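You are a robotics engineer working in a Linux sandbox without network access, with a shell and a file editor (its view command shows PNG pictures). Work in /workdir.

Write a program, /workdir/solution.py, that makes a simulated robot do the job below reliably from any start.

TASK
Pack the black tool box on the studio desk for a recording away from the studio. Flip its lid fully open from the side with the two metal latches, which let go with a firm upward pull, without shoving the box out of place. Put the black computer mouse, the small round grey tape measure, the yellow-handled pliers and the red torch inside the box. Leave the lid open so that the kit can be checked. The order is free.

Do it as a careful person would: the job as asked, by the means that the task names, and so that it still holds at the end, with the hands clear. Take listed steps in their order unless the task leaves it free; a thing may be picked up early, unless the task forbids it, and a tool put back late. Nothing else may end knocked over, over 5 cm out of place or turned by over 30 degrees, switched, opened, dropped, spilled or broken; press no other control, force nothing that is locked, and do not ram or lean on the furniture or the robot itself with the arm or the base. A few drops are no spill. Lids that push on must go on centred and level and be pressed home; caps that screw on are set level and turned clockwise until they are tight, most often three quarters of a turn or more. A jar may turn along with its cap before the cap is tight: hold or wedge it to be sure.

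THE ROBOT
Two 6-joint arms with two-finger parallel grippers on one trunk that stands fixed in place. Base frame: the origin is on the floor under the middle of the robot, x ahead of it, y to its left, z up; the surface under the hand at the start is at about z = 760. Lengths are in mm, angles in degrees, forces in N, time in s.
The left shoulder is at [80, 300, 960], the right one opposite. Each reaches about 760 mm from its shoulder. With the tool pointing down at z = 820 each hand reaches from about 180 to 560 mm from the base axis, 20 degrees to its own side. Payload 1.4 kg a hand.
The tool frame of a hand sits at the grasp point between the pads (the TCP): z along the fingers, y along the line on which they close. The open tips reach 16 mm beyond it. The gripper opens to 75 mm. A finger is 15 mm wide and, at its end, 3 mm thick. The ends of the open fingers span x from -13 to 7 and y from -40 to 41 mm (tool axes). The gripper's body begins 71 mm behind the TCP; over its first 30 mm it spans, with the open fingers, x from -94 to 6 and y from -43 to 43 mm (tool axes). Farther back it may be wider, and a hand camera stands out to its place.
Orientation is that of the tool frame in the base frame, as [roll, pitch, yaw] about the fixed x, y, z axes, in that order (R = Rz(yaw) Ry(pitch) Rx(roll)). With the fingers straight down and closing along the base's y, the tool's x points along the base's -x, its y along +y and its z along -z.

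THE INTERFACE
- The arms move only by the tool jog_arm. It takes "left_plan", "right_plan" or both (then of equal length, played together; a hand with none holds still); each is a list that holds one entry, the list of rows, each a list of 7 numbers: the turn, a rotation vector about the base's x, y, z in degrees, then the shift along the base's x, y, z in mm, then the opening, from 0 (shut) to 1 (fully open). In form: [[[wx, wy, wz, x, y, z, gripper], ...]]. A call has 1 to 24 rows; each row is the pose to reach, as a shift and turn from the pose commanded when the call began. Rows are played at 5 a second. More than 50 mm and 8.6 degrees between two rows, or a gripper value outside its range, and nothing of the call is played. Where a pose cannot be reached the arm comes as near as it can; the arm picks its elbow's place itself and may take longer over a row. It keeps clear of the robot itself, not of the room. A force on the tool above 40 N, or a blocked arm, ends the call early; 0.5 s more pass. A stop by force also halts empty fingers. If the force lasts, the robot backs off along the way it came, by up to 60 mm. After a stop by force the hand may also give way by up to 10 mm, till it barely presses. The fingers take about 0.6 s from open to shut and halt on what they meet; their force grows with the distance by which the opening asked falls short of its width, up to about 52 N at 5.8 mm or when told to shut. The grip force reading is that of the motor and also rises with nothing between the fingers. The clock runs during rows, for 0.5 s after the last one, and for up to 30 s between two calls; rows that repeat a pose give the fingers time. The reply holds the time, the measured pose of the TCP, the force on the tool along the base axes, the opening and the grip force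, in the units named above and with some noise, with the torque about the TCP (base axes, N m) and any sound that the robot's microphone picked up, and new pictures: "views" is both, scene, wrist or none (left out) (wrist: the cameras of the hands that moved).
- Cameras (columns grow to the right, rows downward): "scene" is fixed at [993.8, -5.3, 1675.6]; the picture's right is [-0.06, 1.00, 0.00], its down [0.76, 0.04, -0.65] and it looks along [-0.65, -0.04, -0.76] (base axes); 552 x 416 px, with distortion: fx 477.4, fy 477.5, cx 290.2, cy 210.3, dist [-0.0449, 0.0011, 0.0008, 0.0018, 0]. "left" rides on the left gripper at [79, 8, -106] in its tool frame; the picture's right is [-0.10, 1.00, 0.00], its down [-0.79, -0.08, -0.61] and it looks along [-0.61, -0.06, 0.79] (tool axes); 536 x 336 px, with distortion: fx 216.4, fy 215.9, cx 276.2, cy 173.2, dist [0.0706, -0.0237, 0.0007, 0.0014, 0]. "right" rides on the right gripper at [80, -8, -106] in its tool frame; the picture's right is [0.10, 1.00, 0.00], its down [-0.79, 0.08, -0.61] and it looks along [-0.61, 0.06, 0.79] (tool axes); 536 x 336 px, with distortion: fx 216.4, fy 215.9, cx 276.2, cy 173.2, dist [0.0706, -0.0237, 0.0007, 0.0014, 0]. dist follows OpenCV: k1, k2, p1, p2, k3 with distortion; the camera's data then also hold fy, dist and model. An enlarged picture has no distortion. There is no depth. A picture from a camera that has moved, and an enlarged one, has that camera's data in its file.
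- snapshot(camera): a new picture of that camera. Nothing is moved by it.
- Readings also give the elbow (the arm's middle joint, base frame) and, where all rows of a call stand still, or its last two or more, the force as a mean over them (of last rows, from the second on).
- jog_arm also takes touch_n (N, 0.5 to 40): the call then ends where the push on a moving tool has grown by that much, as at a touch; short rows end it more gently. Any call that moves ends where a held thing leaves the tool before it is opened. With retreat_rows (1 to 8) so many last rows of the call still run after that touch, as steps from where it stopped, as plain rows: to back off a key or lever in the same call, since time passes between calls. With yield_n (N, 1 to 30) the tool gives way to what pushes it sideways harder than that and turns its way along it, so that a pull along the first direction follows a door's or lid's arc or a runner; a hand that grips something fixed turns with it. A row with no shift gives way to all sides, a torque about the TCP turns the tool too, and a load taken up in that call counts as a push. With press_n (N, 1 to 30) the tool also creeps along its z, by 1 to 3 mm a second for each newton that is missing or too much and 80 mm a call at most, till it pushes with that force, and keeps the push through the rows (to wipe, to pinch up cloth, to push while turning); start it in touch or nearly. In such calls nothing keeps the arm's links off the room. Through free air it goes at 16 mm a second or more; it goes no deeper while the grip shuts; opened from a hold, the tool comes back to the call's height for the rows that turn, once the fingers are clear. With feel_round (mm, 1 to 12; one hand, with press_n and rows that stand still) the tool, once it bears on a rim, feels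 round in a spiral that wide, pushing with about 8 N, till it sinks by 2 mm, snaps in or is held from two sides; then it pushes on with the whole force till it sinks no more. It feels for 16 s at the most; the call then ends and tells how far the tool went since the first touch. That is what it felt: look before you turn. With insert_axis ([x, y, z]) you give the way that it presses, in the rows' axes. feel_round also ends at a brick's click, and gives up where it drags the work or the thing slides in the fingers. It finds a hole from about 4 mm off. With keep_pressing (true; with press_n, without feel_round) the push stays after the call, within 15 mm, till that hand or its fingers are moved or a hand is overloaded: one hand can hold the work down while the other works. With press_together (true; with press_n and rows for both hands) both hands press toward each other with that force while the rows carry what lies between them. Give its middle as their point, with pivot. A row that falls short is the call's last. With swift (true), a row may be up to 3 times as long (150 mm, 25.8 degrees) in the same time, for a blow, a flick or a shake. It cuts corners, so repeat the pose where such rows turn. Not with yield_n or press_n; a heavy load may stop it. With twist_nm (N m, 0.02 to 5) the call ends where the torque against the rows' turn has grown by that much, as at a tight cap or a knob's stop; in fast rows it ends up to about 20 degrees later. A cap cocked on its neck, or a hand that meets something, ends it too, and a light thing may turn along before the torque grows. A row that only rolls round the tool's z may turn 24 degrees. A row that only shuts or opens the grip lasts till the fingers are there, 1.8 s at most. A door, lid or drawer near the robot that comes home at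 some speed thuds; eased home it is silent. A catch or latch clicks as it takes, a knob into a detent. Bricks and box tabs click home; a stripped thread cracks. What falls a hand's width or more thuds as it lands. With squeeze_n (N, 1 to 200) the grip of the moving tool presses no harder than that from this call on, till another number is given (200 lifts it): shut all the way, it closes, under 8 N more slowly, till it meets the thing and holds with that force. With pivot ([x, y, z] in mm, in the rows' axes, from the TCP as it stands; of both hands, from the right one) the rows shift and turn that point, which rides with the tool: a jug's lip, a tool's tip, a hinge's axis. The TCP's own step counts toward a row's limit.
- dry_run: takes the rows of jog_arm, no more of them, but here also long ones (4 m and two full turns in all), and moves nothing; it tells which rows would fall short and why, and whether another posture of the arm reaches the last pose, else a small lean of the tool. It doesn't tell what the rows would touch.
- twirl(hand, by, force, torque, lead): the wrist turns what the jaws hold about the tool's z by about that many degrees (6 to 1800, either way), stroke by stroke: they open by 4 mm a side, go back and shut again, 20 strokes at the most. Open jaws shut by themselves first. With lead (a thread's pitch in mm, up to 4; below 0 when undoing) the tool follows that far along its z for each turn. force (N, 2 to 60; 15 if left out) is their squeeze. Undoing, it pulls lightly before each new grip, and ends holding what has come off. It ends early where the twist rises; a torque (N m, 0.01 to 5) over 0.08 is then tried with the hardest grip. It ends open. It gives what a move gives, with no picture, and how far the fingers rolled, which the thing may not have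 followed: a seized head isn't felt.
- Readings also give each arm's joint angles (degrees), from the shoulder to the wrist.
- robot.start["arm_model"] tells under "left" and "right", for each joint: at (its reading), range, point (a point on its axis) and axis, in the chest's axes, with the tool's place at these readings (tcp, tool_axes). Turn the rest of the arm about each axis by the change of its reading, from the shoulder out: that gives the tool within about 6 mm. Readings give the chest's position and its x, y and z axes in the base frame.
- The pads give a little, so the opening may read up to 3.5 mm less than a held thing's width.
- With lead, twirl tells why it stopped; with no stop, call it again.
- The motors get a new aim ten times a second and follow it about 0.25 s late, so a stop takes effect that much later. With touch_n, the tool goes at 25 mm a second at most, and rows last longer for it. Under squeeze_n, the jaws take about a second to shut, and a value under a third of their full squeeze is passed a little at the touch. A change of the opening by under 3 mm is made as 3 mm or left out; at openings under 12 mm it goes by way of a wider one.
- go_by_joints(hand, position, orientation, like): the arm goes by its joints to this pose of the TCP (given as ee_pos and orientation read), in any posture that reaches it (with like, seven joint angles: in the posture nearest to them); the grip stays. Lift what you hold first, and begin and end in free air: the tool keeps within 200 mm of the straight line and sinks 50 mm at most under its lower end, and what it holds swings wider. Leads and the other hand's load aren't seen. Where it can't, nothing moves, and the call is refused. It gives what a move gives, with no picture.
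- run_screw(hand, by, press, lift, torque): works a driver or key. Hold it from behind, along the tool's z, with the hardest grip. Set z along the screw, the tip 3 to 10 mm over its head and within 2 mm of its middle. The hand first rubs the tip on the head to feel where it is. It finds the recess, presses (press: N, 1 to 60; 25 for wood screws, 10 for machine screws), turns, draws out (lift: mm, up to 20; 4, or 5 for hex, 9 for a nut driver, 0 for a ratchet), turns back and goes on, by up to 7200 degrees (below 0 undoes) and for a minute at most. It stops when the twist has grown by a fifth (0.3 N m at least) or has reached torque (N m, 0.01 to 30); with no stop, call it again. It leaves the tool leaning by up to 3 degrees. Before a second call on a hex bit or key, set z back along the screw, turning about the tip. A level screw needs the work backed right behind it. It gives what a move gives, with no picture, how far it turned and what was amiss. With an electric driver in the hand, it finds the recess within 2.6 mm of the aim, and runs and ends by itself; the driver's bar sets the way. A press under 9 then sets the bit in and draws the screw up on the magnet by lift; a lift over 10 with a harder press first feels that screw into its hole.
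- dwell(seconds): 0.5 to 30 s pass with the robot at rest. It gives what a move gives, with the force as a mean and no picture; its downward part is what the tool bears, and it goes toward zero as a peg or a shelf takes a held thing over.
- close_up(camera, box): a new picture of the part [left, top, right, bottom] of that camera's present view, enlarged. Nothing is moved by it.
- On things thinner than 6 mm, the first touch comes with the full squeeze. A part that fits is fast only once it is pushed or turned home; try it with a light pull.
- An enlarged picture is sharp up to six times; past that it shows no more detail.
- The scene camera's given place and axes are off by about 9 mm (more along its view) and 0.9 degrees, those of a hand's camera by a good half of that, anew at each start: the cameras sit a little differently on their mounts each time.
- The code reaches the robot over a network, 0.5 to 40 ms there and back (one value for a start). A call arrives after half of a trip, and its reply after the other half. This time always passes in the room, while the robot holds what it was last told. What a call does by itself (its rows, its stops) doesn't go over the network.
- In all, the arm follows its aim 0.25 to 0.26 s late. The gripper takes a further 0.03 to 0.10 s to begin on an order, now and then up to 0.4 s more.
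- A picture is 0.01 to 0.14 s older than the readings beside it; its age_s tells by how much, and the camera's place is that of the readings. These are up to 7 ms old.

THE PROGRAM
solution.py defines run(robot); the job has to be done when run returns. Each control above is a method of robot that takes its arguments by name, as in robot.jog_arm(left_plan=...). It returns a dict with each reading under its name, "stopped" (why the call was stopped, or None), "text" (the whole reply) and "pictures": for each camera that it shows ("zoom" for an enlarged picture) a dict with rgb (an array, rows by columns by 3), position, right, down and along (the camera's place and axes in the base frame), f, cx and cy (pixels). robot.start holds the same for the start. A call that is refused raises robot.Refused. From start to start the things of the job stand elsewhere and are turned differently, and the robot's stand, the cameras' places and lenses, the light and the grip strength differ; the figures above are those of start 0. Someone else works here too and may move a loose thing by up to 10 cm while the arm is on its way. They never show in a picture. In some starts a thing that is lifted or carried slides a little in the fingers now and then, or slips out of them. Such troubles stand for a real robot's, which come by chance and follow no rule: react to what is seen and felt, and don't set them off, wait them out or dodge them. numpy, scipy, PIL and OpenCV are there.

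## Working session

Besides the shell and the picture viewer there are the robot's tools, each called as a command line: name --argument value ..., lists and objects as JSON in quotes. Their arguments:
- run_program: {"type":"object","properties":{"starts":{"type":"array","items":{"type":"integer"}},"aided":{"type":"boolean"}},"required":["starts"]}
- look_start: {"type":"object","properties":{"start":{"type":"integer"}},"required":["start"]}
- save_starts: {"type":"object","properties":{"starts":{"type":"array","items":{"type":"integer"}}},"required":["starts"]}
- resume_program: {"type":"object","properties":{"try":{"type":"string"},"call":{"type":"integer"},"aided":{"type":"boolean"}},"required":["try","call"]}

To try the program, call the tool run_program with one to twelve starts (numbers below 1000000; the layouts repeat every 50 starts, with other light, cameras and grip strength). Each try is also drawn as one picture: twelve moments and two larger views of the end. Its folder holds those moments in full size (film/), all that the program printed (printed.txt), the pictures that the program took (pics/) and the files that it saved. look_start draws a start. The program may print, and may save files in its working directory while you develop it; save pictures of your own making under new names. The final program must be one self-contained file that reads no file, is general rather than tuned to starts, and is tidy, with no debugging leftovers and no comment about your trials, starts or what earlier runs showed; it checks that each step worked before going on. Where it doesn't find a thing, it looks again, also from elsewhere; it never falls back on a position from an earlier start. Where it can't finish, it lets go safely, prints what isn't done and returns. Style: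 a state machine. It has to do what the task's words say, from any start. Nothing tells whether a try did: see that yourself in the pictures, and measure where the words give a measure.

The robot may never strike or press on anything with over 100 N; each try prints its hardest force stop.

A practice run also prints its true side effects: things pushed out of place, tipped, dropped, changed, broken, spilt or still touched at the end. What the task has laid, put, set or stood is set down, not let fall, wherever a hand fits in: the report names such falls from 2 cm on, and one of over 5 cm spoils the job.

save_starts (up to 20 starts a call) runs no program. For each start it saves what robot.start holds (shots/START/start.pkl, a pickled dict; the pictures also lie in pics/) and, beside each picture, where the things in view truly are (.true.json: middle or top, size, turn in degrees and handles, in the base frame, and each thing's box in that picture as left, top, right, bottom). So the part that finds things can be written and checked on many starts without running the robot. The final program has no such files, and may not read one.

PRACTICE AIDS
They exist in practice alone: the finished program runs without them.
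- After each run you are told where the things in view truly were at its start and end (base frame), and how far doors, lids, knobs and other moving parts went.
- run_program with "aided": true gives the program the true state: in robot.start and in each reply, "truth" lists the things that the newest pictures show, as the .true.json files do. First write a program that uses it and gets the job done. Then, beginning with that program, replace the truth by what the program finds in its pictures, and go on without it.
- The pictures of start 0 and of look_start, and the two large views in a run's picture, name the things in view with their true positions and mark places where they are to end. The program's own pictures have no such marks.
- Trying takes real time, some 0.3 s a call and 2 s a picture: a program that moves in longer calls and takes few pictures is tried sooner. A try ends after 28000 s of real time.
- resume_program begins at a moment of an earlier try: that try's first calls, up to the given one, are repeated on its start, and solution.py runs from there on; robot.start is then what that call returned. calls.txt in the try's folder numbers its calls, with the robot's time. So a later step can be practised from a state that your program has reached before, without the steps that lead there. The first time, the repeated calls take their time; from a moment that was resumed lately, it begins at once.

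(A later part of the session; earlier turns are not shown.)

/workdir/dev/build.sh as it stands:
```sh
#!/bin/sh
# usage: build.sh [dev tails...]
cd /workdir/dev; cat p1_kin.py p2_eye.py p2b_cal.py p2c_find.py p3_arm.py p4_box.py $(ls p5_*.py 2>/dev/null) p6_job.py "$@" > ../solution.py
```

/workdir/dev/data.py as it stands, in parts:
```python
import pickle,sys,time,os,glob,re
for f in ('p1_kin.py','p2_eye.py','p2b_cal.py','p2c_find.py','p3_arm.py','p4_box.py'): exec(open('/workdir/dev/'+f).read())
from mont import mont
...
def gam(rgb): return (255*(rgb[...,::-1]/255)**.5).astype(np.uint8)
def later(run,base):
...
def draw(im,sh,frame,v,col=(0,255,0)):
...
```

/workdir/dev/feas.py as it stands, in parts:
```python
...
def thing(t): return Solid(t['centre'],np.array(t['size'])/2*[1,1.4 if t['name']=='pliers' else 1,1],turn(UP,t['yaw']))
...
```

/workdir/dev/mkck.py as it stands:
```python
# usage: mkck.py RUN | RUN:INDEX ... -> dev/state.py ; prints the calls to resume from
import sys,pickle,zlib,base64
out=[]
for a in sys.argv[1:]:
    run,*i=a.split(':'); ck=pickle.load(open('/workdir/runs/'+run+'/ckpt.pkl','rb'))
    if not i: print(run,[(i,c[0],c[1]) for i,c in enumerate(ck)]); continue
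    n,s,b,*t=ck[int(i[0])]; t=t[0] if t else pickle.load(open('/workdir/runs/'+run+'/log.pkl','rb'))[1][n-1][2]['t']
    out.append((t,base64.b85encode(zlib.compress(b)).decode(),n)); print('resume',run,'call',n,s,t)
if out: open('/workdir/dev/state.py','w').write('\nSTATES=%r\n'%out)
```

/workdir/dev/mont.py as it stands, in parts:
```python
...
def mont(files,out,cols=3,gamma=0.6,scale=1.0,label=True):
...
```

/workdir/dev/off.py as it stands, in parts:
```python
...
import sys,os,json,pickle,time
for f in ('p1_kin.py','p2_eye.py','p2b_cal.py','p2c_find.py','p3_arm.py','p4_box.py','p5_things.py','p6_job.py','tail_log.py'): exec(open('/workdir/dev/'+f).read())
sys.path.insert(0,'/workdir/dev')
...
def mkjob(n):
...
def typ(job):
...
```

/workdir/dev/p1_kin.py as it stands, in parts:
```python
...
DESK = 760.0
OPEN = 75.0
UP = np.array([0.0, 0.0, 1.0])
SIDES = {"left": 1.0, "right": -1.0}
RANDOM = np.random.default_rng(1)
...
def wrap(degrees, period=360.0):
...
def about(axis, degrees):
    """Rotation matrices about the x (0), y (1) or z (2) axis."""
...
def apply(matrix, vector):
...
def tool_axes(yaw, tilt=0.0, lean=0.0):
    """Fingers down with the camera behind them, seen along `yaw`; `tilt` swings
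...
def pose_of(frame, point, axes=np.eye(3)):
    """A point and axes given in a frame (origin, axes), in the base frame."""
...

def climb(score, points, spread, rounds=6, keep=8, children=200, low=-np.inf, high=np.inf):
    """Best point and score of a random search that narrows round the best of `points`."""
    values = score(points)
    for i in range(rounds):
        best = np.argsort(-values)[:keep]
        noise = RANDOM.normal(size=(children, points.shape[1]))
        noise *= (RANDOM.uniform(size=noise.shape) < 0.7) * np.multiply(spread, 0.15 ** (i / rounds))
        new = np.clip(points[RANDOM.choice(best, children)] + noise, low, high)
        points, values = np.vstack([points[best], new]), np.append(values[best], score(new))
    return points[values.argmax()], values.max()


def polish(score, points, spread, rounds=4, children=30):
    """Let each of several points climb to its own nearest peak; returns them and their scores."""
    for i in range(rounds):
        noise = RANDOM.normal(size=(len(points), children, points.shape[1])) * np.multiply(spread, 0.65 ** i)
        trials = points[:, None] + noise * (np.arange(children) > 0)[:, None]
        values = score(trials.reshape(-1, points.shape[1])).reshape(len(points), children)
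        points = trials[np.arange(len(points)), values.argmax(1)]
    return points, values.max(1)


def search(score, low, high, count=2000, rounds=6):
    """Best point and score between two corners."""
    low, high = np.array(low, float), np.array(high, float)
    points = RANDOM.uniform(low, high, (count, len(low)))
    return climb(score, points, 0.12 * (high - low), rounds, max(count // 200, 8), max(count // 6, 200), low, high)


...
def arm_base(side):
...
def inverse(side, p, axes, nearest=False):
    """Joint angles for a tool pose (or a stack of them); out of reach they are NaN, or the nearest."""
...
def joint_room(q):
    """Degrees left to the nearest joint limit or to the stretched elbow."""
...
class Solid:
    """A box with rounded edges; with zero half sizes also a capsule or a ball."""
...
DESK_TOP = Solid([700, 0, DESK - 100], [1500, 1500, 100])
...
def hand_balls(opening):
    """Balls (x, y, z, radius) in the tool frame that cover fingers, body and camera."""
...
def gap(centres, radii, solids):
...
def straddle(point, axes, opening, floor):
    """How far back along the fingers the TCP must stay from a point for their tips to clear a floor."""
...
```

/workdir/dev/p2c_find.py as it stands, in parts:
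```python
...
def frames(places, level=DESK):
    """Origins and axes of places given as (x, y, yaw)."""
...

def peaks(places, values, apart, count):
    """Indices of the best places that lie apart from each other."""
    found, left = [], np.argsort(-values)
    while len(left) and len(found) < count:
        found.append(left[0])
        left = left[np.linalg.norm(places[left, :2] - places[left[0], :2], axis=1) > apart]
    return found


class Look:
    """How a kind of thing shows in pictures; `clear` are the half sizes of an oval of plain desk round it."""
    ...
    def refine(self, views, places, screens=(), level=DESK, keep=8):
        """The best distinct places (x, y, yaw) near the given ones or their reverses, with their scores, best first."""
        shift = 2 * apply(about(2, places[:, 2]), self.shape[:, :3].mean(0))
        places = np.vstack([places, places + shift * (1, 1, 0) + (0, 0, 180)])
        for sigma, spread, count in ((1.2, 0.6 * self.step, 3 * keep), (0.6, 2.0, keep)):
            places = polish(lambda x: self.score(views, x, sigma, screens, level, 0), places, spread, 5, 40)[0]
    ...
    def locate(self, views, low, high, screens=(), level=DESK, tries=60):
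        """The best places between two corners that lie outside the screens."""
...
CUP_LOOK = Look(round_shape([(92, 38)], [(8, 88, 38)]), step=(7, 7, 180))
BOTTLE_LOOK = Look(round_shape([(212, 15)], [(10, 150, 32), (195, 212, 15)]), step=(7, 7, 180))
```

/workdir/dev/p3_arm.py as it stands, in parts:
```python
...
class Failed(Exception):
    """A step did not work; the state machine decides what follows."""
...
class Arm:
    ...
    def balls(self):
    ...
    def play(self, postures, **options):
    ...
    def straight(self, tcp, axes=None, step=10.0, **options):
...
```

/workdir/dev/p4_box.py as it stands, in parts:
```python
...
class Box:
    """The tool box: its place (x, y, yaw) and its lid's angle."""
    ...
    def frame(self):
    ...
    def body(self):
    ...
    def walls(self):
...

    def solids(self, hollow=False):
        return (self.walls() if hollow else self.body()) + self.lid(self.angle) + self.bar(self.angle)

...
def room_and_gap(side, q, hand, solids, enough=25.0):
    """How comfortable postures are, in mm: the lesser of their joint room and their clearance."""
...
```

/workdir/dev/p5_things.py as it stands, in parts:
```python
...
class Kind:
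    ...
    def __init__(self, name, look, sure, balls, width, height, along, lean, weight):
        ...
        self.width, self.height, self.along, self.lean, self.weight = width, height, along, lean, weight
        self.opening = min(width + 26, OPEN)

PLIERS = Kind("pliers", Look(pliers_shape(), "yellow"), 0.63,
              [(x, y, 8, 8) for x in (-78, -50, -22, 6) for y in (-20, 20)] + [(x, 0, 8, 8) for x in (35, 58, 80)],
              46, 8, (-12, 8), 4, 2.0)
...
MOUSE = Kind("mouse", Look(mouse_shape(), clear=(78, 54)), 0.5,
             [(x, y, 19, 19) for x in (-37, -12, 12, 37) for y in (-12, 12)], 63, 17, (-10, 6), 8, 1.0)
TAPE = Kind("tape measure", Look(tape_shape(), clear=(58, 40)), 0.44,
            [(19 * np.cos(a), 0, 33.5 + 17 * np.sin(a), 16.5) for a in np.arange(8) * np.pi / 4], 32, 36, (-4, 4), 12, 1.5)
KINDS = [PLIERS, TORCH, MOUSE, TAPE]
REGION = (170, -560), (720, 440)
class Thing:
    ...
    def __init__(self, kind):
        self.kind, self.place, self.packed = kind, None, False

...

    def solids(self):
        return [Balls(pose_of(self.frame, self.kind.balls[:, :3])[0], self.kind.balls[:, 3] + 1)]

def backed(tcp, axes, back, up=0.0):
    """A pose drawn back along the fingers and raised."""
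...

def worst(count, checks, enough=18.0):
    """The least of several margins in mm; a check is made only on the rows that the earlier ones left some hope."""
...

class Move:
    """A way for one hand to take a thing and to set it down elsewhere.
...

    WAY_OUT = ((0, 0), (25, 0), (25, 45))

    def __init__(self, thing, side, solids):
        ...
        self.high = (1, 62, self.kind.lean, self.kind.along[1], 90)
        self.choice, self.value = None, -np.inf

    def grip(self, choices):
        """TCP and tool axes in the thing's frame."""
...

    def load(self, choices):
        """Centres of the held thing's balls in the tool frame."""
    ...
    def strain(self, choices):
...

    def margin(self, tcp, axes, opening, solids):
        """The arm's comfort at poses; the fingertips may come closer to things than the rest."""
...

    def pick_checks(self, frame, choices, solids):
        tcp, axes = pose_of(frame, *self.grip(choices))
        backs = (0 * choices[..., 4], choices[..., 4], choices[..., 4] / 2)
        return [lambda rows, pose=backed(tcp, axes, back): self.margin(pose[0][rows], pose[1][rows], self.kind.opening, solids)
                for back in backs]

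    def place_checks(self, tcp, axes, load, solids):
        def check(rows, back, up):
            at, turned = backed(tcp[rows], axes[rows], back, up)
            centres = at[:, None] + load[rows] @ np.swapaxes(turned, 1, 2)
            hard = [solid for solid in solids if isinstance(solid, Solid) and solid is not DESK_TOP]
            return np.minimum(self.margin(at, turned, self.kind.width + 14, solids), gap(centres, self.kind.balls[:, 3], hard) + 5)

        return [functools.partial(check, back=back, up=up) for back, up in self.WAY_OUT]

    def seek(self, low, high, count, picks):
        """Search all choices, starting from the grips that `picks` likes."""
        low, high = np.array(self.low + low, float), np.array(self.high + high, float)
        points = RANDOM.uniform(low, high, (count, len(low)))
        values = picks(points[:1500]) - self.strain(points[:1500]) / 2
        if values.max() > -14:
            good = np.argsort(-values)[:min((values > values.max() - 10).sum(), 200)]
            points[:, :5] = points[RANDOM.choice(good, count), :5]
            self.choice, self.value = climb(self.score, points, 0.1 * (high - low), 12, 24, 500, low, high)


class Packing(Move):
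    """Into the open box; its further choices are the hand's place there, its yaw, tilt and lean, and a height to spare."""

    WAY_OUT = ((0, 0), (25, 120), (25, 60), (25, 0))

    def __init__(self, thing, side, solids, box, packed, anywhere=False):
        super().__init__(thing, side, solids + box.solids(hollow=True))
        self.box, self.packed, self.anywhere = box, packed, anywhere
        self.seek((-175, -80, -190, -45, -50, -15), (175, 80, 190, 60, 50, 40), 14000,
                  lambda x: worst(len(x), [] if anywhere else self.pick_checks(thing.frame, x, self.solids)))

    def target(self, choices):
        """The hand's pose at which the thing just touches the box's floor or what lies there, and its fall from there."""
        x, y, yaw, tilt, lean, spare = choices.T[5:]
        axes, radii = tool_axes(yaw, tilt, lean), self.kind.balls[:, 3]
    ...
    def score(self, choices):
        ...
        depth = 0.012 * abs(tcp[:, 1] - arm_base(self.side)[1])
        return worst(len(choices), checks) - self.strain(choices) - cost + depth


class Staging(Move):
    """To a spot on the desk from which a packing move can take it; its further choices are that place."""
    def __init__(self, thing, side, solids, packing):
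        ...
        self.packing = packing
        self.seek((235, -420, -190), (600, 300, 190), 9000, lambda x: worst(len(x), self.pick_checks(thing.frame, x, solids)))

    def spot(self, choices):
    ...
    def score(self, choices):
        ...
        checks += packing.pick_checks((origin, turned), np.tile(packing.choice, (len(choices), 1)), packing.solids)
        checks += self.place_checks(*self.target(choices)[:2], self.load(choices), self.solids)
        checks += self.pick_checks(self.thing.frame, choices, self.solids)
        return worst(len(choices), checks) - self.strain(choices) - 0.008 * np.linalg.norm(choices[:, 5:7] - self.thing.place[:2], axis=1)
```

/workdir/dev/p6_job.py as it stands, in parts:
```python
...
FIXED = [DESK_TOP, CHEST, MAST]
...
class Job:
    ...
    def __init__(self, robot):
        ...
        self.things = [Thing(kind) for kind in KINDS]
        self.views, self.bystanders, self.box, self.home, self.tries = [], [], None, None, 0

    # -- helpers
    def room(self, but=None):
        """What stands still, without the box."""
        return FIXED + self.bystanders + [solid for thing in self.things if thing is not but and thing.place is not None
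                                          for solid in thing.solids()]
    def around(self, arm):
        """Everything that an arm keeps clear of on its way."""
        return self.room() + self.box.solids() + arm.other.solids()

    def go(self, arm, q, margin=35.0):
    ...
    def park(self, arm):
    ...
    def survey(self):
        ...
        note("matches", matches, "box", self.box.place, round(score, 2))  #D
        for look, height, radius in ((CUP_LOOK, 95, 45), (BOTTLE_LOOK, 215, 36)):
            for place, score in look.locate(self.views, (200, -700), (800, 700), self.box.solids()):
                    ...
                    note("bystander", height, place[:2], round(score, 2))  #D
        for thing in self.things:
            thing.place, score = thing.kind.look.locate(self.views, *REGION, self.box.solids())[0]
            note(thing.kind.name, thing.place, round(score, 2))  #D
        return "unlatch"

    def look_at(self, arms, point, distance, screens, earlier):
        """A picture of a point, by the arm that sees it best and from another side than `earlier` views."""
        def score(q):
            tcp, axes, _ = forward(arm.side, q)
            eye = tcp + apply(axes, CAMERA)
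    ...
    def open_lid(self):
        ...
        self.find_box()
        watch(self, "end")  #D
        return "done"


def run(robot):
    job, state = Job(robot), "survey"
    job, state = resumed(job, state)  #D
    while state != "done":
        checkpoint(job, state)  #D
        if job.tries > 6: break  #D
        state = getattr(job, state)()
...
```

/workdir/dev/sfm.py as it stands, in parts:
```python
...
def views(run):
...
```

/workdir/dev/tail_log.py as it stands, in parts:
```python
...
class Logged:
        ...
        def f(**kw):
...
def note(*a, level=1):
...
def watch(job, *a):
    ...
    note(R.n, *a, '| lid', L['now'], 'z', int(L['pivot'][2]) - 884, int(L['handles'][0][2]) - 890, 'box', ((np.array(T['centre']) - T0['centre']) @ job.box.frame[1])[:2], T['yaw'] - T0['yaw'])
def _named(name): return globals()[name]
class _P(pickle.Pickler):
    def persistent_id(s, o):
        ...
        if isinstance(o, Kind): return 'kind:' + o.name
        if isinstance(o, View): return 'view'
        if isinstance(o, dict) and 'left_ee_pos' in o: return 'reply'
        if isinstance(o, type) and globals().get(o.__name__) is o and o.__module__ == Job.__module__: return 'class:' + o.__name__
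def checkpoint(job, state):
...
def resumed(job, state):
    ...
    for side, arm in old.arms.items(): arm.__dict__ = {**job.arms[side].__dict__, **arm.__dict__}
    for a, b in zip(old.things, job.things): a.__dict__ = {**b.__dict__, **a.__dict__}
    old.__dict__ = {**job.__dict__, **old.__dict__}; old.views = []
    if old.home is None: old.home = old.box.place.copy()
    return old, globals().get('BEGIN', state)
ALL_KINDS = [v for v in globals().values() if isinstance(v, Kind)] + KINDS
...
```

```bash
cd /workdir/dev; python3 - <<'E'
s=open('p1_kin.py').read()
s=s.replace('''def polish(score, points, spread, rounds=4, children=30):''','''def polish(score, points, spread, rounds=4, children=30, low=-np.inf, high=np.inf):''')
s=s.replace('''np.multiply(spread, 0.65 ** i)
        trials = points[:, None] + noise * (np.arange(children) > 0)[:, None]
''','''np.multiply(spread, 0.15 ** (i / rounds))
        noise *= (RANDOM.uniform(size=noise.shape) < 0.7) * (np.arange(children) > 0)[:, None]
        trials = np.clip(points[:, None] + noise, low, high)
''')
s=s.replace('''def search(score''','''def peaks(points, values, apart, count):
    """Indices of the best points that lie apart from each other."""
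    found, left = [], np.argsort(-values)
    while len(left) and len(found) < count:
        found.append(left[0])
        left = left[np.linalg.norm(points[left] - points[left[0]], axis=1) > apart]
    return found


def search(score''')
open('p1_kin.py','w').write(s)
s=open('p2c_find.py').read()
a=s.index('def peaks('); b=s.index('class Look:'); s=s[:a]+s[b:]
s=s.replace("peaks(places, values","peaks(places[:, :2], values")
open('p2c_find.py','w').write(s)

s=open('p5_things.py').read()
a=s.index('def worst('); b=s.index('class Move:')
s=s[:a]+'''def comfort(count, checks):
    """A score for the least of several margins; a check is made only on rows that the earlier ones left some hope."""
    margin = np.full(count, 18.0)
    for check in checks:
        rows = np.flatnonzero(margin > -15)
        if len(rows):
            margin[rows] = np.minimum(margin[rows], check(rows))
        margin[margin <= -15] -= 5
    return np.interp(margin, (-400, -12, 0, 4, 12, 18), (-450, -60, -12, 4, 16, 20))


def hand_margin(side, tcp, axes, opening, solids):
    """The arm's room in mm at poses; the fingertips may come closer to things than the rest, and touch the desk."""
    hand = hand_balls(opening)
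    tips = tcp[:, None] + hand[:12, :3] @ np.swapaxes(axes, 1, 2)
    return np.minimum(room_and_gap(side, inverse(side, tcp, axes), hand[12:], solids),
                      gap(tips, hand[:12, 3], [solid for solid in solids if solid is not DESK_TOP]) + 5)


class Reach:
    """Poses (x, y, z in the box; yaw, tilt, lean) in which a hand gets deep into the open box."""

    LOW, HIGH = (-170, -75, 0, -190, -45, -50), (170, 75, 125, 190, 72, 50)

    def __init__(self, box, side, solids):
        def score(x):
            tcp, axes = self.pose(box, x)
            margin = hand_margin(side, tcp, axes, 55, solids + box.solids(hollow=True))
            return 2 * np.minimum(margin, 12) - 0.6 * np.maximum(x[:, 2], 20) - 0.1 * abs(x[:, 5])

        points = RANDOM.uniform(self.LOW, self.HIGH, (120000, 6))
        points = points[joint_room(inverse(side, *self.pose(box, points))) > -1][:6000]
        points = np.vstack([points, self.LOW])
        points = points[peaks(points, score(points), 35, 120)]
        points, values = polish(score, points, (20, 12, 14, 10, 9, 9), 8, 24, self.LOW, self.HIGH)
        self.points = points[values > values.max() - 22]

    @staticmethod
    def pose(box, x):
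        return pose_of(box.frame, x[..., :3])[0], tool_axes(*x[..., 3:].T)


'''+s[b:]
a=s.index('    def margin(self, tcp'); b=s.index('class Staging(Move):')
s=s[:a]+'''    def pick_checks(self, frame, choices, solids):
        def check(rows, share, opening):
            return hand_margin(self.side, *backed(tcp[rows], axes[rows], share * choices[rows, 4]), opening, solids)

        tcp, axes = pose_of(frame, *self.grip(choices))
        return [functools.partial(check, share=share, opening=self.kind.opening if share < 1 else OPEN) for share in (0, 1, 0.5)]

    def place_checks(self, tcp, axes, load):
        def check(rows, back, up):
            at, turned = backed(tcp[rows], axes[rows], back, up)
            centres = at[:, None] + load[rows] @ np.swapaxes(turned, 1, 2)
            return np.minimum(hand_margin(self.side, at, turned, self.kind.width + 12, self.solids),
                              gap(centres, self.kind.balls[:, 3], hard) + 6)

        hard = [solid for solid in self.solids if isinstance(solid, Solid) and solid is not DESK_TOP]
        return [functools.partial(check, back=back, up=up) for back, up in self.WAY_OUT]

    def seek(self, targets, low, high, spread, picks):
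        """Search all choices, starting from the given targets and the grips that the checks `picks` like."""
        low, high = np.array(self.low + low, float), np.array(self.high + high, float)
        grips = RANDOM.uniform(self.low, self.high, (1500, 5))
        values = comfort(len(grips), picks(grips)) - self.strain(grips) / 2
        if values.max() > -45:
            grips = grips[values > values.max() - 16]
            points = np.clip(np.c_[grips[RANDOM.choice(len(grips), len(targets))], targets], low, high)
            spread = np.r_[0.3, 10, 0.3 * self.kind.lean, 6, 12, spread]
            points = points[peaks(points / spread, self.score(points), 3, 16)]
            points = polish(self.score, points, spread, 7, 36, low, high)[0]
            self.choice, self.value = climb(self.score, points, 0.5 * spread, 8, 4, 200, low, high)


class Packing(Move):
    """Into the open box; its further choices are the hand's pose there."""

    WAY_OUT = ((0, 0), (22, 0), (22, 50), (22, 110))

    def __init__(self, thing, side, solids, box, reach, packed, anywhere=False):
        super().__init__(thing, side, solids + box.solids(hollow=True))
        self.box, self.packed = box, packed
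        self.picks = (lambda x: []) if anywhere else (lambda x: self.pick_checks(thing.frame, x, self.solids))
        spread = np.array([14, 10, 8, 7, 7, 6])
        targets = reach.points[RANDOM.choice(len(reach.points), 4000)]
        targets = targets + RANDOM.normal(size=targets.shape) * spread * RANDOM.uniform(0, 1.5, (len(targets), 1))
        self.seek(targets, Reach.LOW, Reach.HIGH, spread, self.picks)

    def target(self, choices):
        """The hand's pose, raised till the thing clears the box's floor and what lies there, and the thing's fall."""
        (tcp, axes), radii = Reach.pose(self.box, choices[..., 5:]), self.kind.balls[:, 3]
        centres = tcp[..., None, :] + self.load(choices) @ np.swapaxes(axes, -1, -2)
        floor = DESK + self.box.FLOOR
        rise = np.maximum((floor + radii - centres[..., 2]).max(-1), straddle(tcp, axes, self.kind.width + 8, floor) * -axes[..., 2, 2])
        for other in self.packed:
            offsets = other.centres - centres[..., None, :]
            overlap = (radii[:, None] + other.radii) ** 2 - (offsets[..., :2] ** 2).sum(-1)
            rise = np.maximum(rise, np.where(overlap > 0, offsets[..., 2] + np.sqrt(abs(overlap)), 0).max((-1, -2)))
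        return tcp + rise[..., None] * UP, axes, centres[..., 2].mean(-1) + rise - floor - self.kind.balls[:, 2].mean()

    def score(self, choices):
        tcp, axes, fall = self.target(choices)
        load, (origin, turned) = self.load(choices), self.box.frame
        inside = abs((tcp[:, None] + load @ np.swapaxes(axes, 1, 2) - origin) @ turned)[..., :2]
        checks = [lambda rows: (self.box.INSIDE - inside - self.kind.balls[:, 3:]).min((1, 2)) + 9]
        checks += self.place_checks(tcp, axes, load) + self.picks(choices)
        if self.kind is TAPE:
            fall = fall + np.interp(abs(choices[:, 10] - choices[:, 2]), (10, 25), (0, 17))
        cost = np.interp(fall, (0, 15, 34, 44, 200), (0, 6, 17, 32, 400))
        depth = 0.012 * abs(tcp[:, 1] - arm_base(self.side)[1])
        return comfort(len(choices), checks) - self.strain(choices) - cost + depth


'''+s[b:]
s=s.replace('''        self.seek((235, -420, -190), (600, 300, 190), 9000, lambda x: worst(len(x), self.pick_checks(thing.frame, x, solids)))
''','''        low, high = (235, -420, -190), (600, 300, 190)
        self.seek(RANDOM.uniform(low, high, (9000, 3)), low, high, (20, 20, 12), lambda x: self.pick_checks(thing.frame, x, solids))
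''')
s=s.replace("self.load(choices), self.solids)\n        checks += self.pick_checks","self.load(choices))\n        checks += self.pick_checks").replace("return worst(len(choices)","return comfort(len(choices)")
s=s.replace("    WAY_OUT = ((0, 0), (25, 0), (25, 45))","    WAY_OUT = ((0, 0), (22, 0), (22, 45))")
open('p5_things.py','w').write(s)

s=open('p6_job.py').read()
a=s.index('\n\ndef run(robot):')
s=s[:a]+'''
    # -- the things

    def plan_move(self, thing):
        """The next move for a thing: into the box, or first to a spot from which that goes better."""
        opened, room = Box(self.box.place, Box.WIDE_OPEN), self.room(thing)
        self.reach = self.reach or {side: Reach(opened, side, FIXED + self.bystanders) for side in SIDES}
        packed = [solid for other in self.things if other.packed and other is not thing for solid in other.solids()]

        def packings(anywhere):
            return [Packing(thing, side, room, opened, self.reach[side], packed, anywhere) for side in SIDES]

        plans = [(packing.value, packing) for packing in packings(False)]
        direct = max(value for value, _ in plans)
        for packing, side in itertools.product(packings(True) if direct < 8 else (), SIDES):
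            if packing.value > direct + 8:
                staging = Staging(thing, side, room + self.box.solids(hollow=self.box.angle > 45), packing)
                plans.append((packing.value + min(staging.value - 10, 0) - 8, staging))
        return max(plans, key=lambda plan: plan[0])[1]
'''+s[a:]
s=s.replace("self.views, self.bystanders, self.box, self.home, self.tries = [], [], None, None, 0","self.views, self.bystanders, self.box, self.home, self.tries = [], [], None, None, 0\n        self.reach, self.move = None, None")
open('p6_job.py','w').write(s)
E
cat > t42.py <<'E'
from off import *
def margin(m):
    c=globals()['comfort']; out=[]
    def cf(n,ch): out.append(min(float(k(np.arange(1))[0]) for k in ch)); return c(n,ch)
    m.score.__globals__['comfort']=cf; m.score(m.choice[None]); m.score.__globals__['comfort']=c; return out[0]
def settle(th,p):
    tcp,ax,fall=p.target(p.choice); g=p.grip(p.choice); O=ax@g[1].T; org=tcp-O@g[0]
    th.place=np.array([*org[:2],np.degrees(np.arctan2(O[1,0],O[0,0]))]); th.packed=isinstance(p,Packing); return fall
if __name__=='__main__':
  for n in map(int,sys.argv[1:]):
    job=mkjob(n); job.box.angle=105; o='%2d %s '%(n,typ(job)); t0=time.time()
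    for th in job.things:
        o+='| '+th.kind.name[:2]
        for k in range(3):
            p=job.plan_move(th)
            if p.choice is None: o+=' none'; break
            m=margin(p); fall=settle(th,p)
            o+=' %s%d m%d'%(p.side[0],p.value,m)+(' f%d '%fall if th.packed else '>')
            if th.packed: break
    print(o,'%.0fs'%(time.time()-t0),flush=True)
E
export OMP_NUM_THREADS=1 OPENBLAS_NUM_THREADS=1; (python3 t42.py 0 16 4 25 21 46 > /tmp/a.txt 2>&1 &  python3 t42.py 19 15 7 10 37 > /tmp/b.txt 2>&1; wait); cat /tmp/a.txt /tmp/b.txt
```

```text
 0 A | pl r20 m18 f9 | to r22 m18 f2 | mo r13 m17 f17 | ta l24 m18 f0  19s
16 A | pl r22 m18 f2 | to r22 m18 f4 | mo r16 m18 f14 | ta l24 m18 f0  20s
 4 A | pl r23 m18 f0 | to l23 m18 f1 | mo r18 m18 f12 | ta r-21 m0> l24 m17 f0  46s
25 A | pl none| to r22 m18 f0 | mo r16 m15 f8 | ta l23 m18 f0  22s
21 B | pl r19 m19> r-23 m3 f38 | to r-18 m4 f36 | mo r-23 m3 f36 | ta r-7 m6 f32  39s
46 B | pl l15 m17 f0 | to l17 m17 f2 | mo r18 m19> l15 m18 f8 | ta r-4 m8> l20 m18 f0  52s
19 B | pl r22 m19 f1 | to r17 m12 f4 | mo r11 m12 f14 | ta r-29 m-4 f0  26s
15 B | pl r20 m17 f6 | to r15 m16 f11 | mo r5 m15 f32 | ta r6 m10 f6  27s
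 7 B | pl r-10 m4 f34 | to r-15 m4 f34 | mo r-11 m4 f30 | ta r-2 m8 f27  32s
10 B | pl l-43 m-6 f3 | to l-29 m3 f42 | mo r16 m18> l-22 m3 f36 | ta l-13 m4 f31  41s
37 B | pl r18 m18> l21 m18 f0 | to l21 m18 f1 | mo r17 m18> l15 m18 f14 | ta l16 m18 f0  43s
```

```bash
cd /workdir/dev; python3 - <<'E'
s=open('p2c_find.py').read()
s=s.replace('''        """The best distinct places (x, y, yaw) near the given ones or their reverses, with their scores, best first."""
        shift = 2 * apply(about(2, places[:, 2]), self.shape[:, :3].mean(0))
        places = np.vstack([places, places + shift * (1, 1, 0) + (0, 0, 180)])
''','''        """The best distinct places (x, y, yaw) near the given ones, with their scores, best first."""
''')
s=s.replace('''        return self.refine(views, places[peaks(places[:, :2], values, 3 * self.step[0], tries)], screens, level)
''','''        places = places[peaks(places[:, :2], values, 3 * self.step[0], tries)]
        reverse = 2 * apply(about(2, places[:, 2]), self.shape[:, :3].mean(0) * (1, 1, 0)) + (0, 0, 180)
        return self.refine(views, np.vstack([places, places + reverse]), screens, level)
''')
open('p2c_find.py','w').write(s)

s=open('p6_job.py').read()
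a=s.index('        for look, height, radius in ((CUP_LOOK'); b=s.index('        return "unlatch"')
s=s[:a]+'''        for thing in self.things:
            thing.place, score = thing.kind.look.locate(self.views, *REGION, self.box.solids())[0]
            note(thing.kind.name, thing.place, round(score, 2))  #D
        for look, count, height, radius in ((BOTTLE_LOOK, 1, 215, 36), (CUP_LOOK, 2, 95, 45)):
            for place, score in look.locate(self.views, (300, -650), (740, 600), self.box.solids() + self.bystanders, tries=16)[:count]:
                if score > 0.33:
                    self.bystanders.append(Solid([*place[:2], DESK], (0, 0, height - 0.6 * radius), radius=radius))
                    note("bystander", height, place[:2], round(score, 2))  #D
'''+s[b:]
s=s.replace('''        return self.room() + self.box.solids() + arm.other.solids()''','''        return self.room() + self.box.solids() + arm.other.solids()''')
s=s.replace('''        watch(self, "end")  #D
        return "done"''','''        watch(self, "end")  #D
        return "choose" if self.box.angle > 98 else "open_lid"''')
s=s.replace("room + self.box.solids(hollow=self.box.angle > 45)","room + self.box.solids()")
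a=s.index('\n\ndef run(robot):')
s=s[:a]+'''
    def choose(self):
        """Plan the next move."""
        for thing in self.things:
            if not thing.packed:
                self.move = self.plan_move(thing)
                note(thing.kind.name, type(self.move).__name__, self.move.side, self.move.choice, self.move.value, "fall", self.move.target(self.move.choice)[2])  #D
                return "pick"
        return "finish"

    def pick(self):
        """Hover over the thing, make sure that it still lies there, and take it."""
        move = self.move
        thing, kind, arm, hover = move.thing, move.kind, self.arms[move.side], move.choice[4]
        self.park(arm.other)
        arm.opening = OPEN
        self.go(arm, inverse(arm.side, *backed(*move.hold(), hover), nearest=True))
        arm.settle(3)
        view = arm.look()
        place, score = kind.look.refine([view], np.tile(thing.place, (4, 1)))[0]
        note("  hover", place - thing.place, score, truth(self, thing, place))  #D
        if score < kind.near or np.linalg.norm(place - thing.place) > 18:
            return "find"
        thing.place, arm.opening = place, kind.opening
        arm.straight(*backed(*move.hold(), 30), step=15)
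        arm.settle()
        arm.straight(*move.hold(), step=8)
        note("  down", arm.miss @ arm.pose[1])  #D
        if np.linalg.norm(arm.miss) > 9:
            raise Failed("the fingers met something over the " + kind.name)
        arm.weight, arm.opening, arm.squeeze = -3.0 * (kind is PLIERS), 0.0, 30
        arm.play([arm.goal] * 7)
        note("  grip", arm.width, arm.miss @ arm.pose[1])  #D
        if abs(arm.width - kind.width) > 9:
            raise Failed("the %s is not in the hand" % kind.name)
        arm.weight, arm.load = kind.weight, np.c_[move.load(move.choice), kind.balls[:, 3]]
        thing.held = True
        arm.straight(*backed(*move.hold(), hover))
        note("  up", arm.width, truth(self, thing))  #D
        return "put"

    def put(self):
        """Carry the thing to its place, set it down and draw the hand back."""
        move = self.move
        thing, kind, arm = move.thing, move.kind, self.arms[move.side]
        tcp, axes, _ = move.target(move.choice)
        way = [backed(tcp, axes, *step) for step in move.WAY_OUT]
        self.go(arm, inverse(arm.side, *way[-1], nearest=True))
        arm.settle()
        note("  over", arm.width, truth(self, thing))  #D
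        arm.straight(*way[1], step=12)
        arm.settle(2.5)
        arm.straight(tcp - 3 * UP, axes, step=6)
        note("  set", arm.width, arm.miss, truth(self, thing))  #D
        if np.linalg.norm(arm.miss) > 40 or arm.width < kind.width - 12:
            raise Failed("the %s did not get to its place" % kind.name)
        origin, turned = pose_of(arm.pose, *relative(move.grip(move.choice)))
        arm.weight = 0.0
        arm.opening = min(arm.width + 13, OPEN)
        arm.play([arm.goal] * 4)
        thing.place, thing.held = np.append(origin[:2], np.degrees(np.arctan2(turned[1, 0], turned[0, 0]))), False
        thing.packed, arm.load = isinstance(move, Packing), np.zeros((0, 4))
        arm.straight(*way[1], step=8)
        arm.straight(*way[-1], step=20)
        note("  left", truth(self, thing, thing.place))  #D
        return "check"

    def check(self):
        """See that the thing lies where it was put."""
        thing, arm = self.move.thing, self.arms[self.move.side]
        arm.opening, views = OPEN, []
        for _ in range(2):
            views.append(self.look_at([arm], thing.frame[0] + 15 * UP, 280, self.box.solids(), views))
            found = thing.kind.look.locate(views, thing.place[:2] - 60, thing.place[:2] + 60, self.box.solids(), thing.frame[0][2], 12)
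            note("  check", found[0][0] - thing.place, found[0][1], found[-1][1], truth(self, thing, found[0][0]))  #D
        return "choose"

    def finish(self):
        for arm in self.arms.values():
            self.park(arm)
        return "done"
'''+s[a:]
s=s.replace("for thing in self.things if thing is not but and thing.place is not None","for thing in self.things if thing is not but and not thing.held")
s=s.replace("solids(hollow=True)","solids()")
s=s.replace('''        checkpoint(job, state)  #D
        if job.tries''','''        checkpoint(job, state)  #D
        if job.tries''')
open('p6_job.py','w').write(s)

s=open('p4_box.py').read()
s=s.replace('''    def solids(self, hollow=False):
        return (self.walls() if hollow else self.body())''','''    def solids(self):
        return (self.walls() if self.angle > 45 else self.body())''')
open('p4_box.py','w').write(s)
s=open('p1_kin.py').read()
s=s.replace('''def climb(''','''def relative(frame):
    """The base frame as seen from a frame."""
    return -frame[0] @ frame[1], frame[1].T


def climb(''')
open('p1_kin.py','w').write(s)
s=open('p5_things.py').read()
s=s.replace("solids(hollow=True)","solids()")
s=s.replace("self.kind, self.place, self.packed = kind, None, False","self.kind, self.place, self.held, self.packed = kind, None, False, False")
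s=s.replace("        self.opening = min(width + 26, OPEN)","        self.opening, self.near = min(width + 26, OPEN), 0.2")
s=s.replace('''    def load(self, choices):''','''    def hold(self):
        return pose_of(self.thing.frame, *self.grip(self.choice))

    def load(self, choices):''')
s=s.replace('''        self.picks = (lambda x: []) if anywhere else (lambda x: self.pick_checks(thing.frame, x, self.solids))
''','')
s=s.replace("        self.box, self.packed = box, packed\n","        self.box, self.packed, self.anywhere = box, packed, anywhere\n")
s=s.replace('''    def seek(self, targets, low, high, spread, picks):
        """Search all choices, starting from the given targets and the grips that the checks `picks` like."""''','''    def picks(self, choices):
        return [] if self.anywhere else self.pick_checks(self.thing.frame, choices, self.solids)

    def seek(self, targets, low, high, spread):
        """Search all choices, starting from the given targets and from the grips that are within reach."""''')
s=s.replace("picks(grips))","self.picks(grips))").replace(", spread, self.picks)",", spread)").replace(", (20, 20, 12), lambda x: self.pick_checks(thing.frame, x, solids))",", (20, 20, 12))")
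s=s.replace("        checks += self.pick_checks(self.thing.frame, choices, self.solids)\n","        checks += self.picks(choices)\n")
s=s.replace("self.choice, self.value = None, -np.inf","self.choice, self.value, self.anywhere = None, -np.inf, False")
open('p5_things.py','w').write(s)

s=open('tail_log.py').read()
s=s.replace("def _named(","""TRUE = {'mouse': ('computer mouse', 90), 'tape measure': ('tape measure', 0), 'torch': ('torch', 0), 'pliers': ('pliers', 0)}
def truth(job, thing, place=None):
    R = job.robot
    if not R.aided: return ''
    name, turn = TRUE[thing.kind.name]; R.T.pop(name, None)
    for cam in ('scene', job.move.side):
        if name not in R.T: R.snapshot(camera=cam)
    if name not in R.T: return 'unseen'
    T = R.T[name]; p = np.array([*T['centre'][:2], T['yaw'] + turn])
    return 'true z %s tilt %s %s' % (np.array(T['foot_top_z']) - 760, T['tilt'], '' if place is None else wrap(p - place))
def _named(""")
s=s.replace("    for a, b in zip(old.things, job.things): a.__dict__ = {**b.__dict__, **a.__dict__}\n","    for a in old.things: a.__dict__ = {**job.things[0].__dict__, **a.__dict__}\n    old.things.sort(key=lambda t: [k.name for k in KINDS].index(t.kind.name))\n    for k, v in globals().get('FIX', {}).get(CALL, {}).items(): [t for t in old.things if t.kind.name == k][0].place = np.array(v, float)\n")
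s=s.replace("return old, globals().get('BEGIN', state)","return old, globals().get('BEGIN', 'choose' if state == 'done' else state)")
s=s.replace("        if isinstance(o, View): return 'view'\n","        if isinstance(o, View): return 'view'\n        if o is DESK_TOP: return 'class:DESK_TOP'\n")
open('tail_log.py','w').write(s)
E
python3 mkck.py 036_start16; grep -h "mouse\|bystander" ../runs/032_start16/printed.txt | head -20
```

```text
036_start16 [(0, 48, 'unlatch'), (1, 87, 'open_lid'), (2, 119, 'done')]
bystander 95 [ 547.5 -444.8] 0.69
bystander 95 [ 569.  -558.3] 0.61
bystander 95 [625.2 461.1] 0.41
bystander 95 [ 529.  -507.5] 0.4
bystander 95 [643.2 290.4] 0.38
bystander 215 [625.5 454.3] 0.62
mouse [ 268.9 -163.5   22.4] 0.44
```

```bash
cd /workdir/dev; python3 mkck.py 036_start16:2; echo "FIX={119:{'mouse':(579.5,-273,-25)}}" >> state.py; ./build.sh state.py tail_log.py; python3 -m pyflakes ../solution.py 2>&1 | head
```

```text
resume 036_start16 call 119 done 246.6
python3.13: No module named pyflakes
```

resume_program --try "036_start16" --call 119 --aided true

```text
start 16: the program ran to its end; ended at 504 s after 155 calls; force stops 0; side effects: none; picture: runs/037_start16/film.png
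truly, at the start (base frame, mm): tool box lid middle [521.0, 53.0, 927.0], turned to -0.0 degrees (shut 0.0, open 105.0); computer mouse middle [575.0, -288.0, 779.0], turned -112.0 degrees; tool box middle [522.0, 53.0, 821.0], turned -93.0 degrees; tape measure middle [283.0, 50.0, 793.0], turned 47.0 degrees; pliers middle [321.0, -333.0, 768.0], turned 122.0 degrees; torch middle [298.0, -154.0, 782.0], turned -164.0 degrees; tumbler middle [540.0, -460.0, 806.0], turned -90.0 degrees; notepad middle [430.0, 480.0, 764.0], turned -90.0 degrees; mug middle [570.0, -580.0, 807.0], turned -30.0 degrees; controller stop key middle [720.0, -302.0, 794.0], slid to -0.0 (shut 0.0, open 3.0); controller undo key middle [720.0, -336.0, 794.0], slid to -0.0 (shut 0.0, open 3.0); controller play key middle [720.0, -268.0, 794.0], slid to -0.0 (shut 0.0, open 3.0); controller bounce key middle [720.0, -370.0, 794.0], slid to -0.0 (shut 0.0, open 3.0); controller record key middle [720.0, -234.0, 794.0], slid to -0.0 (shut 0.0, open 3.0); controller arm key middle [720.0, -200.0, 794.0], slid to -0.0 (shut 0.0, open 3.0); water bottle middle [640.0, 440.0, 866.0], turned -90.0 degrees
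truly, at the end (base frame, mm): tool box lid middle [700.0, 38.0, 977.0], turned to 105.0 degrees (shut 0.0, open 105.0); computer mouse middle [503.0, 54.0, 797.0], turned 7.0 degrees; tool box middle [526.0, 50.0, 821.0], turned -94.0 degrees; tape measure middle [558.0, -89.0, 797.0], turned -56.0 degrees; pliers middle [506.0, 20.0, 772.0], turned 95.0 degrees; torch middle [563.0, 88.0, 786.0], turned 104.0 degrees; notepad middle [430.0, 480.0, 764.0], turned -90.0 degrees; lid middle [640.0, 440.0, 970.0], turned -90.0 degrees; tumbler middle [540.0, -460.0, 806.0], turned -90.0 degrees; water bottle middle [640.0, 440.0, 866.0], turned -90.0 degrees; mug middle [570.0, -580.0, 807.0], turned -30.0 degrees
truly, parts that move: tool box lid turns from 0 (shut) to 105 (open) degrees: -0 at the start, -0 to 105 on the way, 105 at the end; controller stop key slides from 0 (shut) to 3 (open) mm: -0 at the start, -0 to -0 on the way, -0 at the end; controller undo key slides from 0 (shut) to 3 (open) mm: -0 at the start, -0 to -0 on the way, -0 at the end; controller play key slides from 0 (shut) to 3 (open) mm: -0 at the start, -0 to -0 on the way, -0 at the end; controller bounce key slides from 0 (shut) to 3 (open) mm: -0 at the start, -0 to -0 on the way, -0 at the end; controller record key slides from 0 (shut) to 3 (open) mm: -0 at the start, -0 to -0 on the way, -0 at the end; controller arm key slides from 0 (shut) to 3 (open) mm: -0 at the start, -0 to -0 on the way, -0 at the end; controller track knob turns from 0 (shut) to 270 (open) degrees: 0 at the start, 0 to 0 on the way, 0 at the end
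119 pick t 247
  hover [-2.8  1.8  0.3] 0.7 true z [-2. 17.] tilt 1 [ 1.3 -3.5 -1.6]
  down [-0.3  0.   1. ]
  grip 50.8 [-0.9 -1.   3.3]
  up 50.8 true z [ 80. 101.] tilt 2 
== 132 put t 274
  over 49.3 true z [110. 128.] tilt 2 
  set 49.3 [1.  0.7 6.9] true z [ 4. 28.] tilt 3 
  left true z [ 2. 21.] tilt 1 [ 11.2 -14.   -2. ]
== 149 check t 294
  check [ 1.6 -3.9 -0.6] 0.7 0.14 true z [ 2. 21.] tilt 1 [  9.5 -10.   -1.4]
  check [ 1.  -2.6 -0.7] 0.74 0.13 true z [ 2. 21.] tilt 1 [ 10.2 -11.4  -1.4]
== 157 choose t 305
torch Packing right [  0.9   2.1  12.8  -1.1  90.  -33.   32.4  27.8 -76.4  -0.2  29.9] 22.48 fall 3.64
== 158 pick t 305
  hover [ 5.4  3.6 -0. ] 0.64 true z [ 0. 44.] tilt 0 [ -7.1 -11.4  -2.1]
  down [-0.9 -0.8  0.3]
  grip 28.8 [-0.  -0.2  1.3]
  up 28.8 true z [ 84. 130.] tilt 1 
== 172 put t 331
  over 28.4 true z [ 97. 148.] tilt 9 
  set 28.4 [-0.8  0.2  6.3] true z [ 4. 61.] tilt 13 
  left true z [ 4. 48.] tilt 0 [-1.1 -9.7 -0.8]
== 190 check t 354
  check [-5.7  6.5  1.6] 0.59 0.12 true z [ 4. 48.] tilt 0 [  4.6 -16.2  -2.4]
  check [-4.7  6.5  0.8] 0.68 0.2 true z [ 4. 48.] tilt 0 [  3.5 -16.1  -1.6]
== 198 choose t 369
mouse Packing right [ -1.   44.8   1.5  -1.8  87.4  -1.3 -23.6  22.2  91.7  45.5   3.3] 13.19 fall 15.04
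== 199 pick t 369
  hover [ -0.1  -2.1 -14.4] 0.34 true z [ 0. 38.] tilt 0 [ -4.4 -12.9  17.4]
  down [ 0.9 -1.2 -0.8]
  grip 63.6 [ 0.5 -0.3 -0.2]
  up 63.6 true z [57. 96.] tilt 0 
== 211 put t 391
  over 63.4 true z [144. 182.] tilt 0 
  set 63.1 [1.5 2.2 5.5] true z [18. 58.] tilt 1 
  left true z [16. 59.] tilt 2 [  1.  -14.4   6.2]
== 227 check t 416
  check [10.5 12.1  9.5] 0.37 0.0 true z [16. 59.] tilt 2 [ -9.5 -26.5  -3.3]
  check [ 4.   5.5 15.9] 0.46 0.28 true z [16. 59.] tilt 2 [ -3.  -19.9  -9.6]
== 235 choose t 430
tape measure Packing left [ -0.    6.5   0.4  -0.1  90.  117.   27.8   2.3 -69.9  34.8   9.4] 24.26 fall -0.1
== 236 pick t 430
  hover [-2.1 -2.  -2.3] 0.35 true z [ 0. 67.] tilt 1 [ 4.2 -5.2  1.8]
  down [ 0.9 -0.3 -1. ]
  grip 31.9 [0.8 1.9 1.7]
  up 31.9 true z [ 82. 150.] tilt 1 
== 247 put t 459
  over 31.9 true z [110. 207.] tilt 30 
  set 31.9 [ 5.9 -0.9 20.9] true z [  1. 100.] tilt 32 
  left true z [ 4. 71.] tilt 1 [ -7.7 -17.3  18.9]
== 262 check t 479
  check [ -6.5   0.6 381.8] 0.34 0.17 true z [ 4. 71.] tilt 1 [ -1.2 -17.9  -2.9]
  check [ -7.6  -0.4 200.7] 0.43 0.04 true z [ 4. 71.] tilt 1 [ -0.1 -16.8 178.3]
== 270 choose t 492
== 271 finish t 492
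== 274 done t 504
```

```bash
cd /workdir/dev; cat > t44.py <<'E'
exec(open('/workdir/dev/data.py').read()); exec(open('/workdir/dev/p5_things.py').read())
V=later('037_start16','032_start16'); print([(v.call+119,v.side) for v in V]); ims=[]
for v in V:
    if v.call+119 in map(int,sys.argv[1:]): ims.append(gam(v.rgb))
mont(ims,'/workdir/view/v.png',2,1,1)
E
python3 t44.py 2>&1 | head -1
```

```text
[(124, 'right'), (151, 'right'), (155, 'right'), (163, 'right'), (193, 'right'), (196, 'right'), (204, 'right'), (229, 'right'), (233, 'right'), (239, 'left'), (264, 'left'), (268, 'left')]
```

```bash
cd /workdir/dev; cat > t44.py <<'E'
exec(open('/workdir/dev/data.py').read()); exec(open('/workdir/dev/p5_things.py').read())
V={v.call+119:v for v in later('037_start16','032_start16')}; ims=[]
for c,k,p,lv in ((204,MOUSE,(579.5,-273,-22),0),(239,TAPE,(279,55,46),0),(233,MOUSE,(504,72,97),18),(268,TAPE,(558,-72,-56),4)):
    v=V[c]; im=gam(v.rgb).copy(); f=frames(np.array([p],float),DESK+lv); draw(im,k.look.shape,(f[0][0],f[1][0]),v); ims.append(im)
mont(ims,'/workdir/view/v.png',2,1,1.2)
E
python3 t44.py
```

```text
(no output)
```

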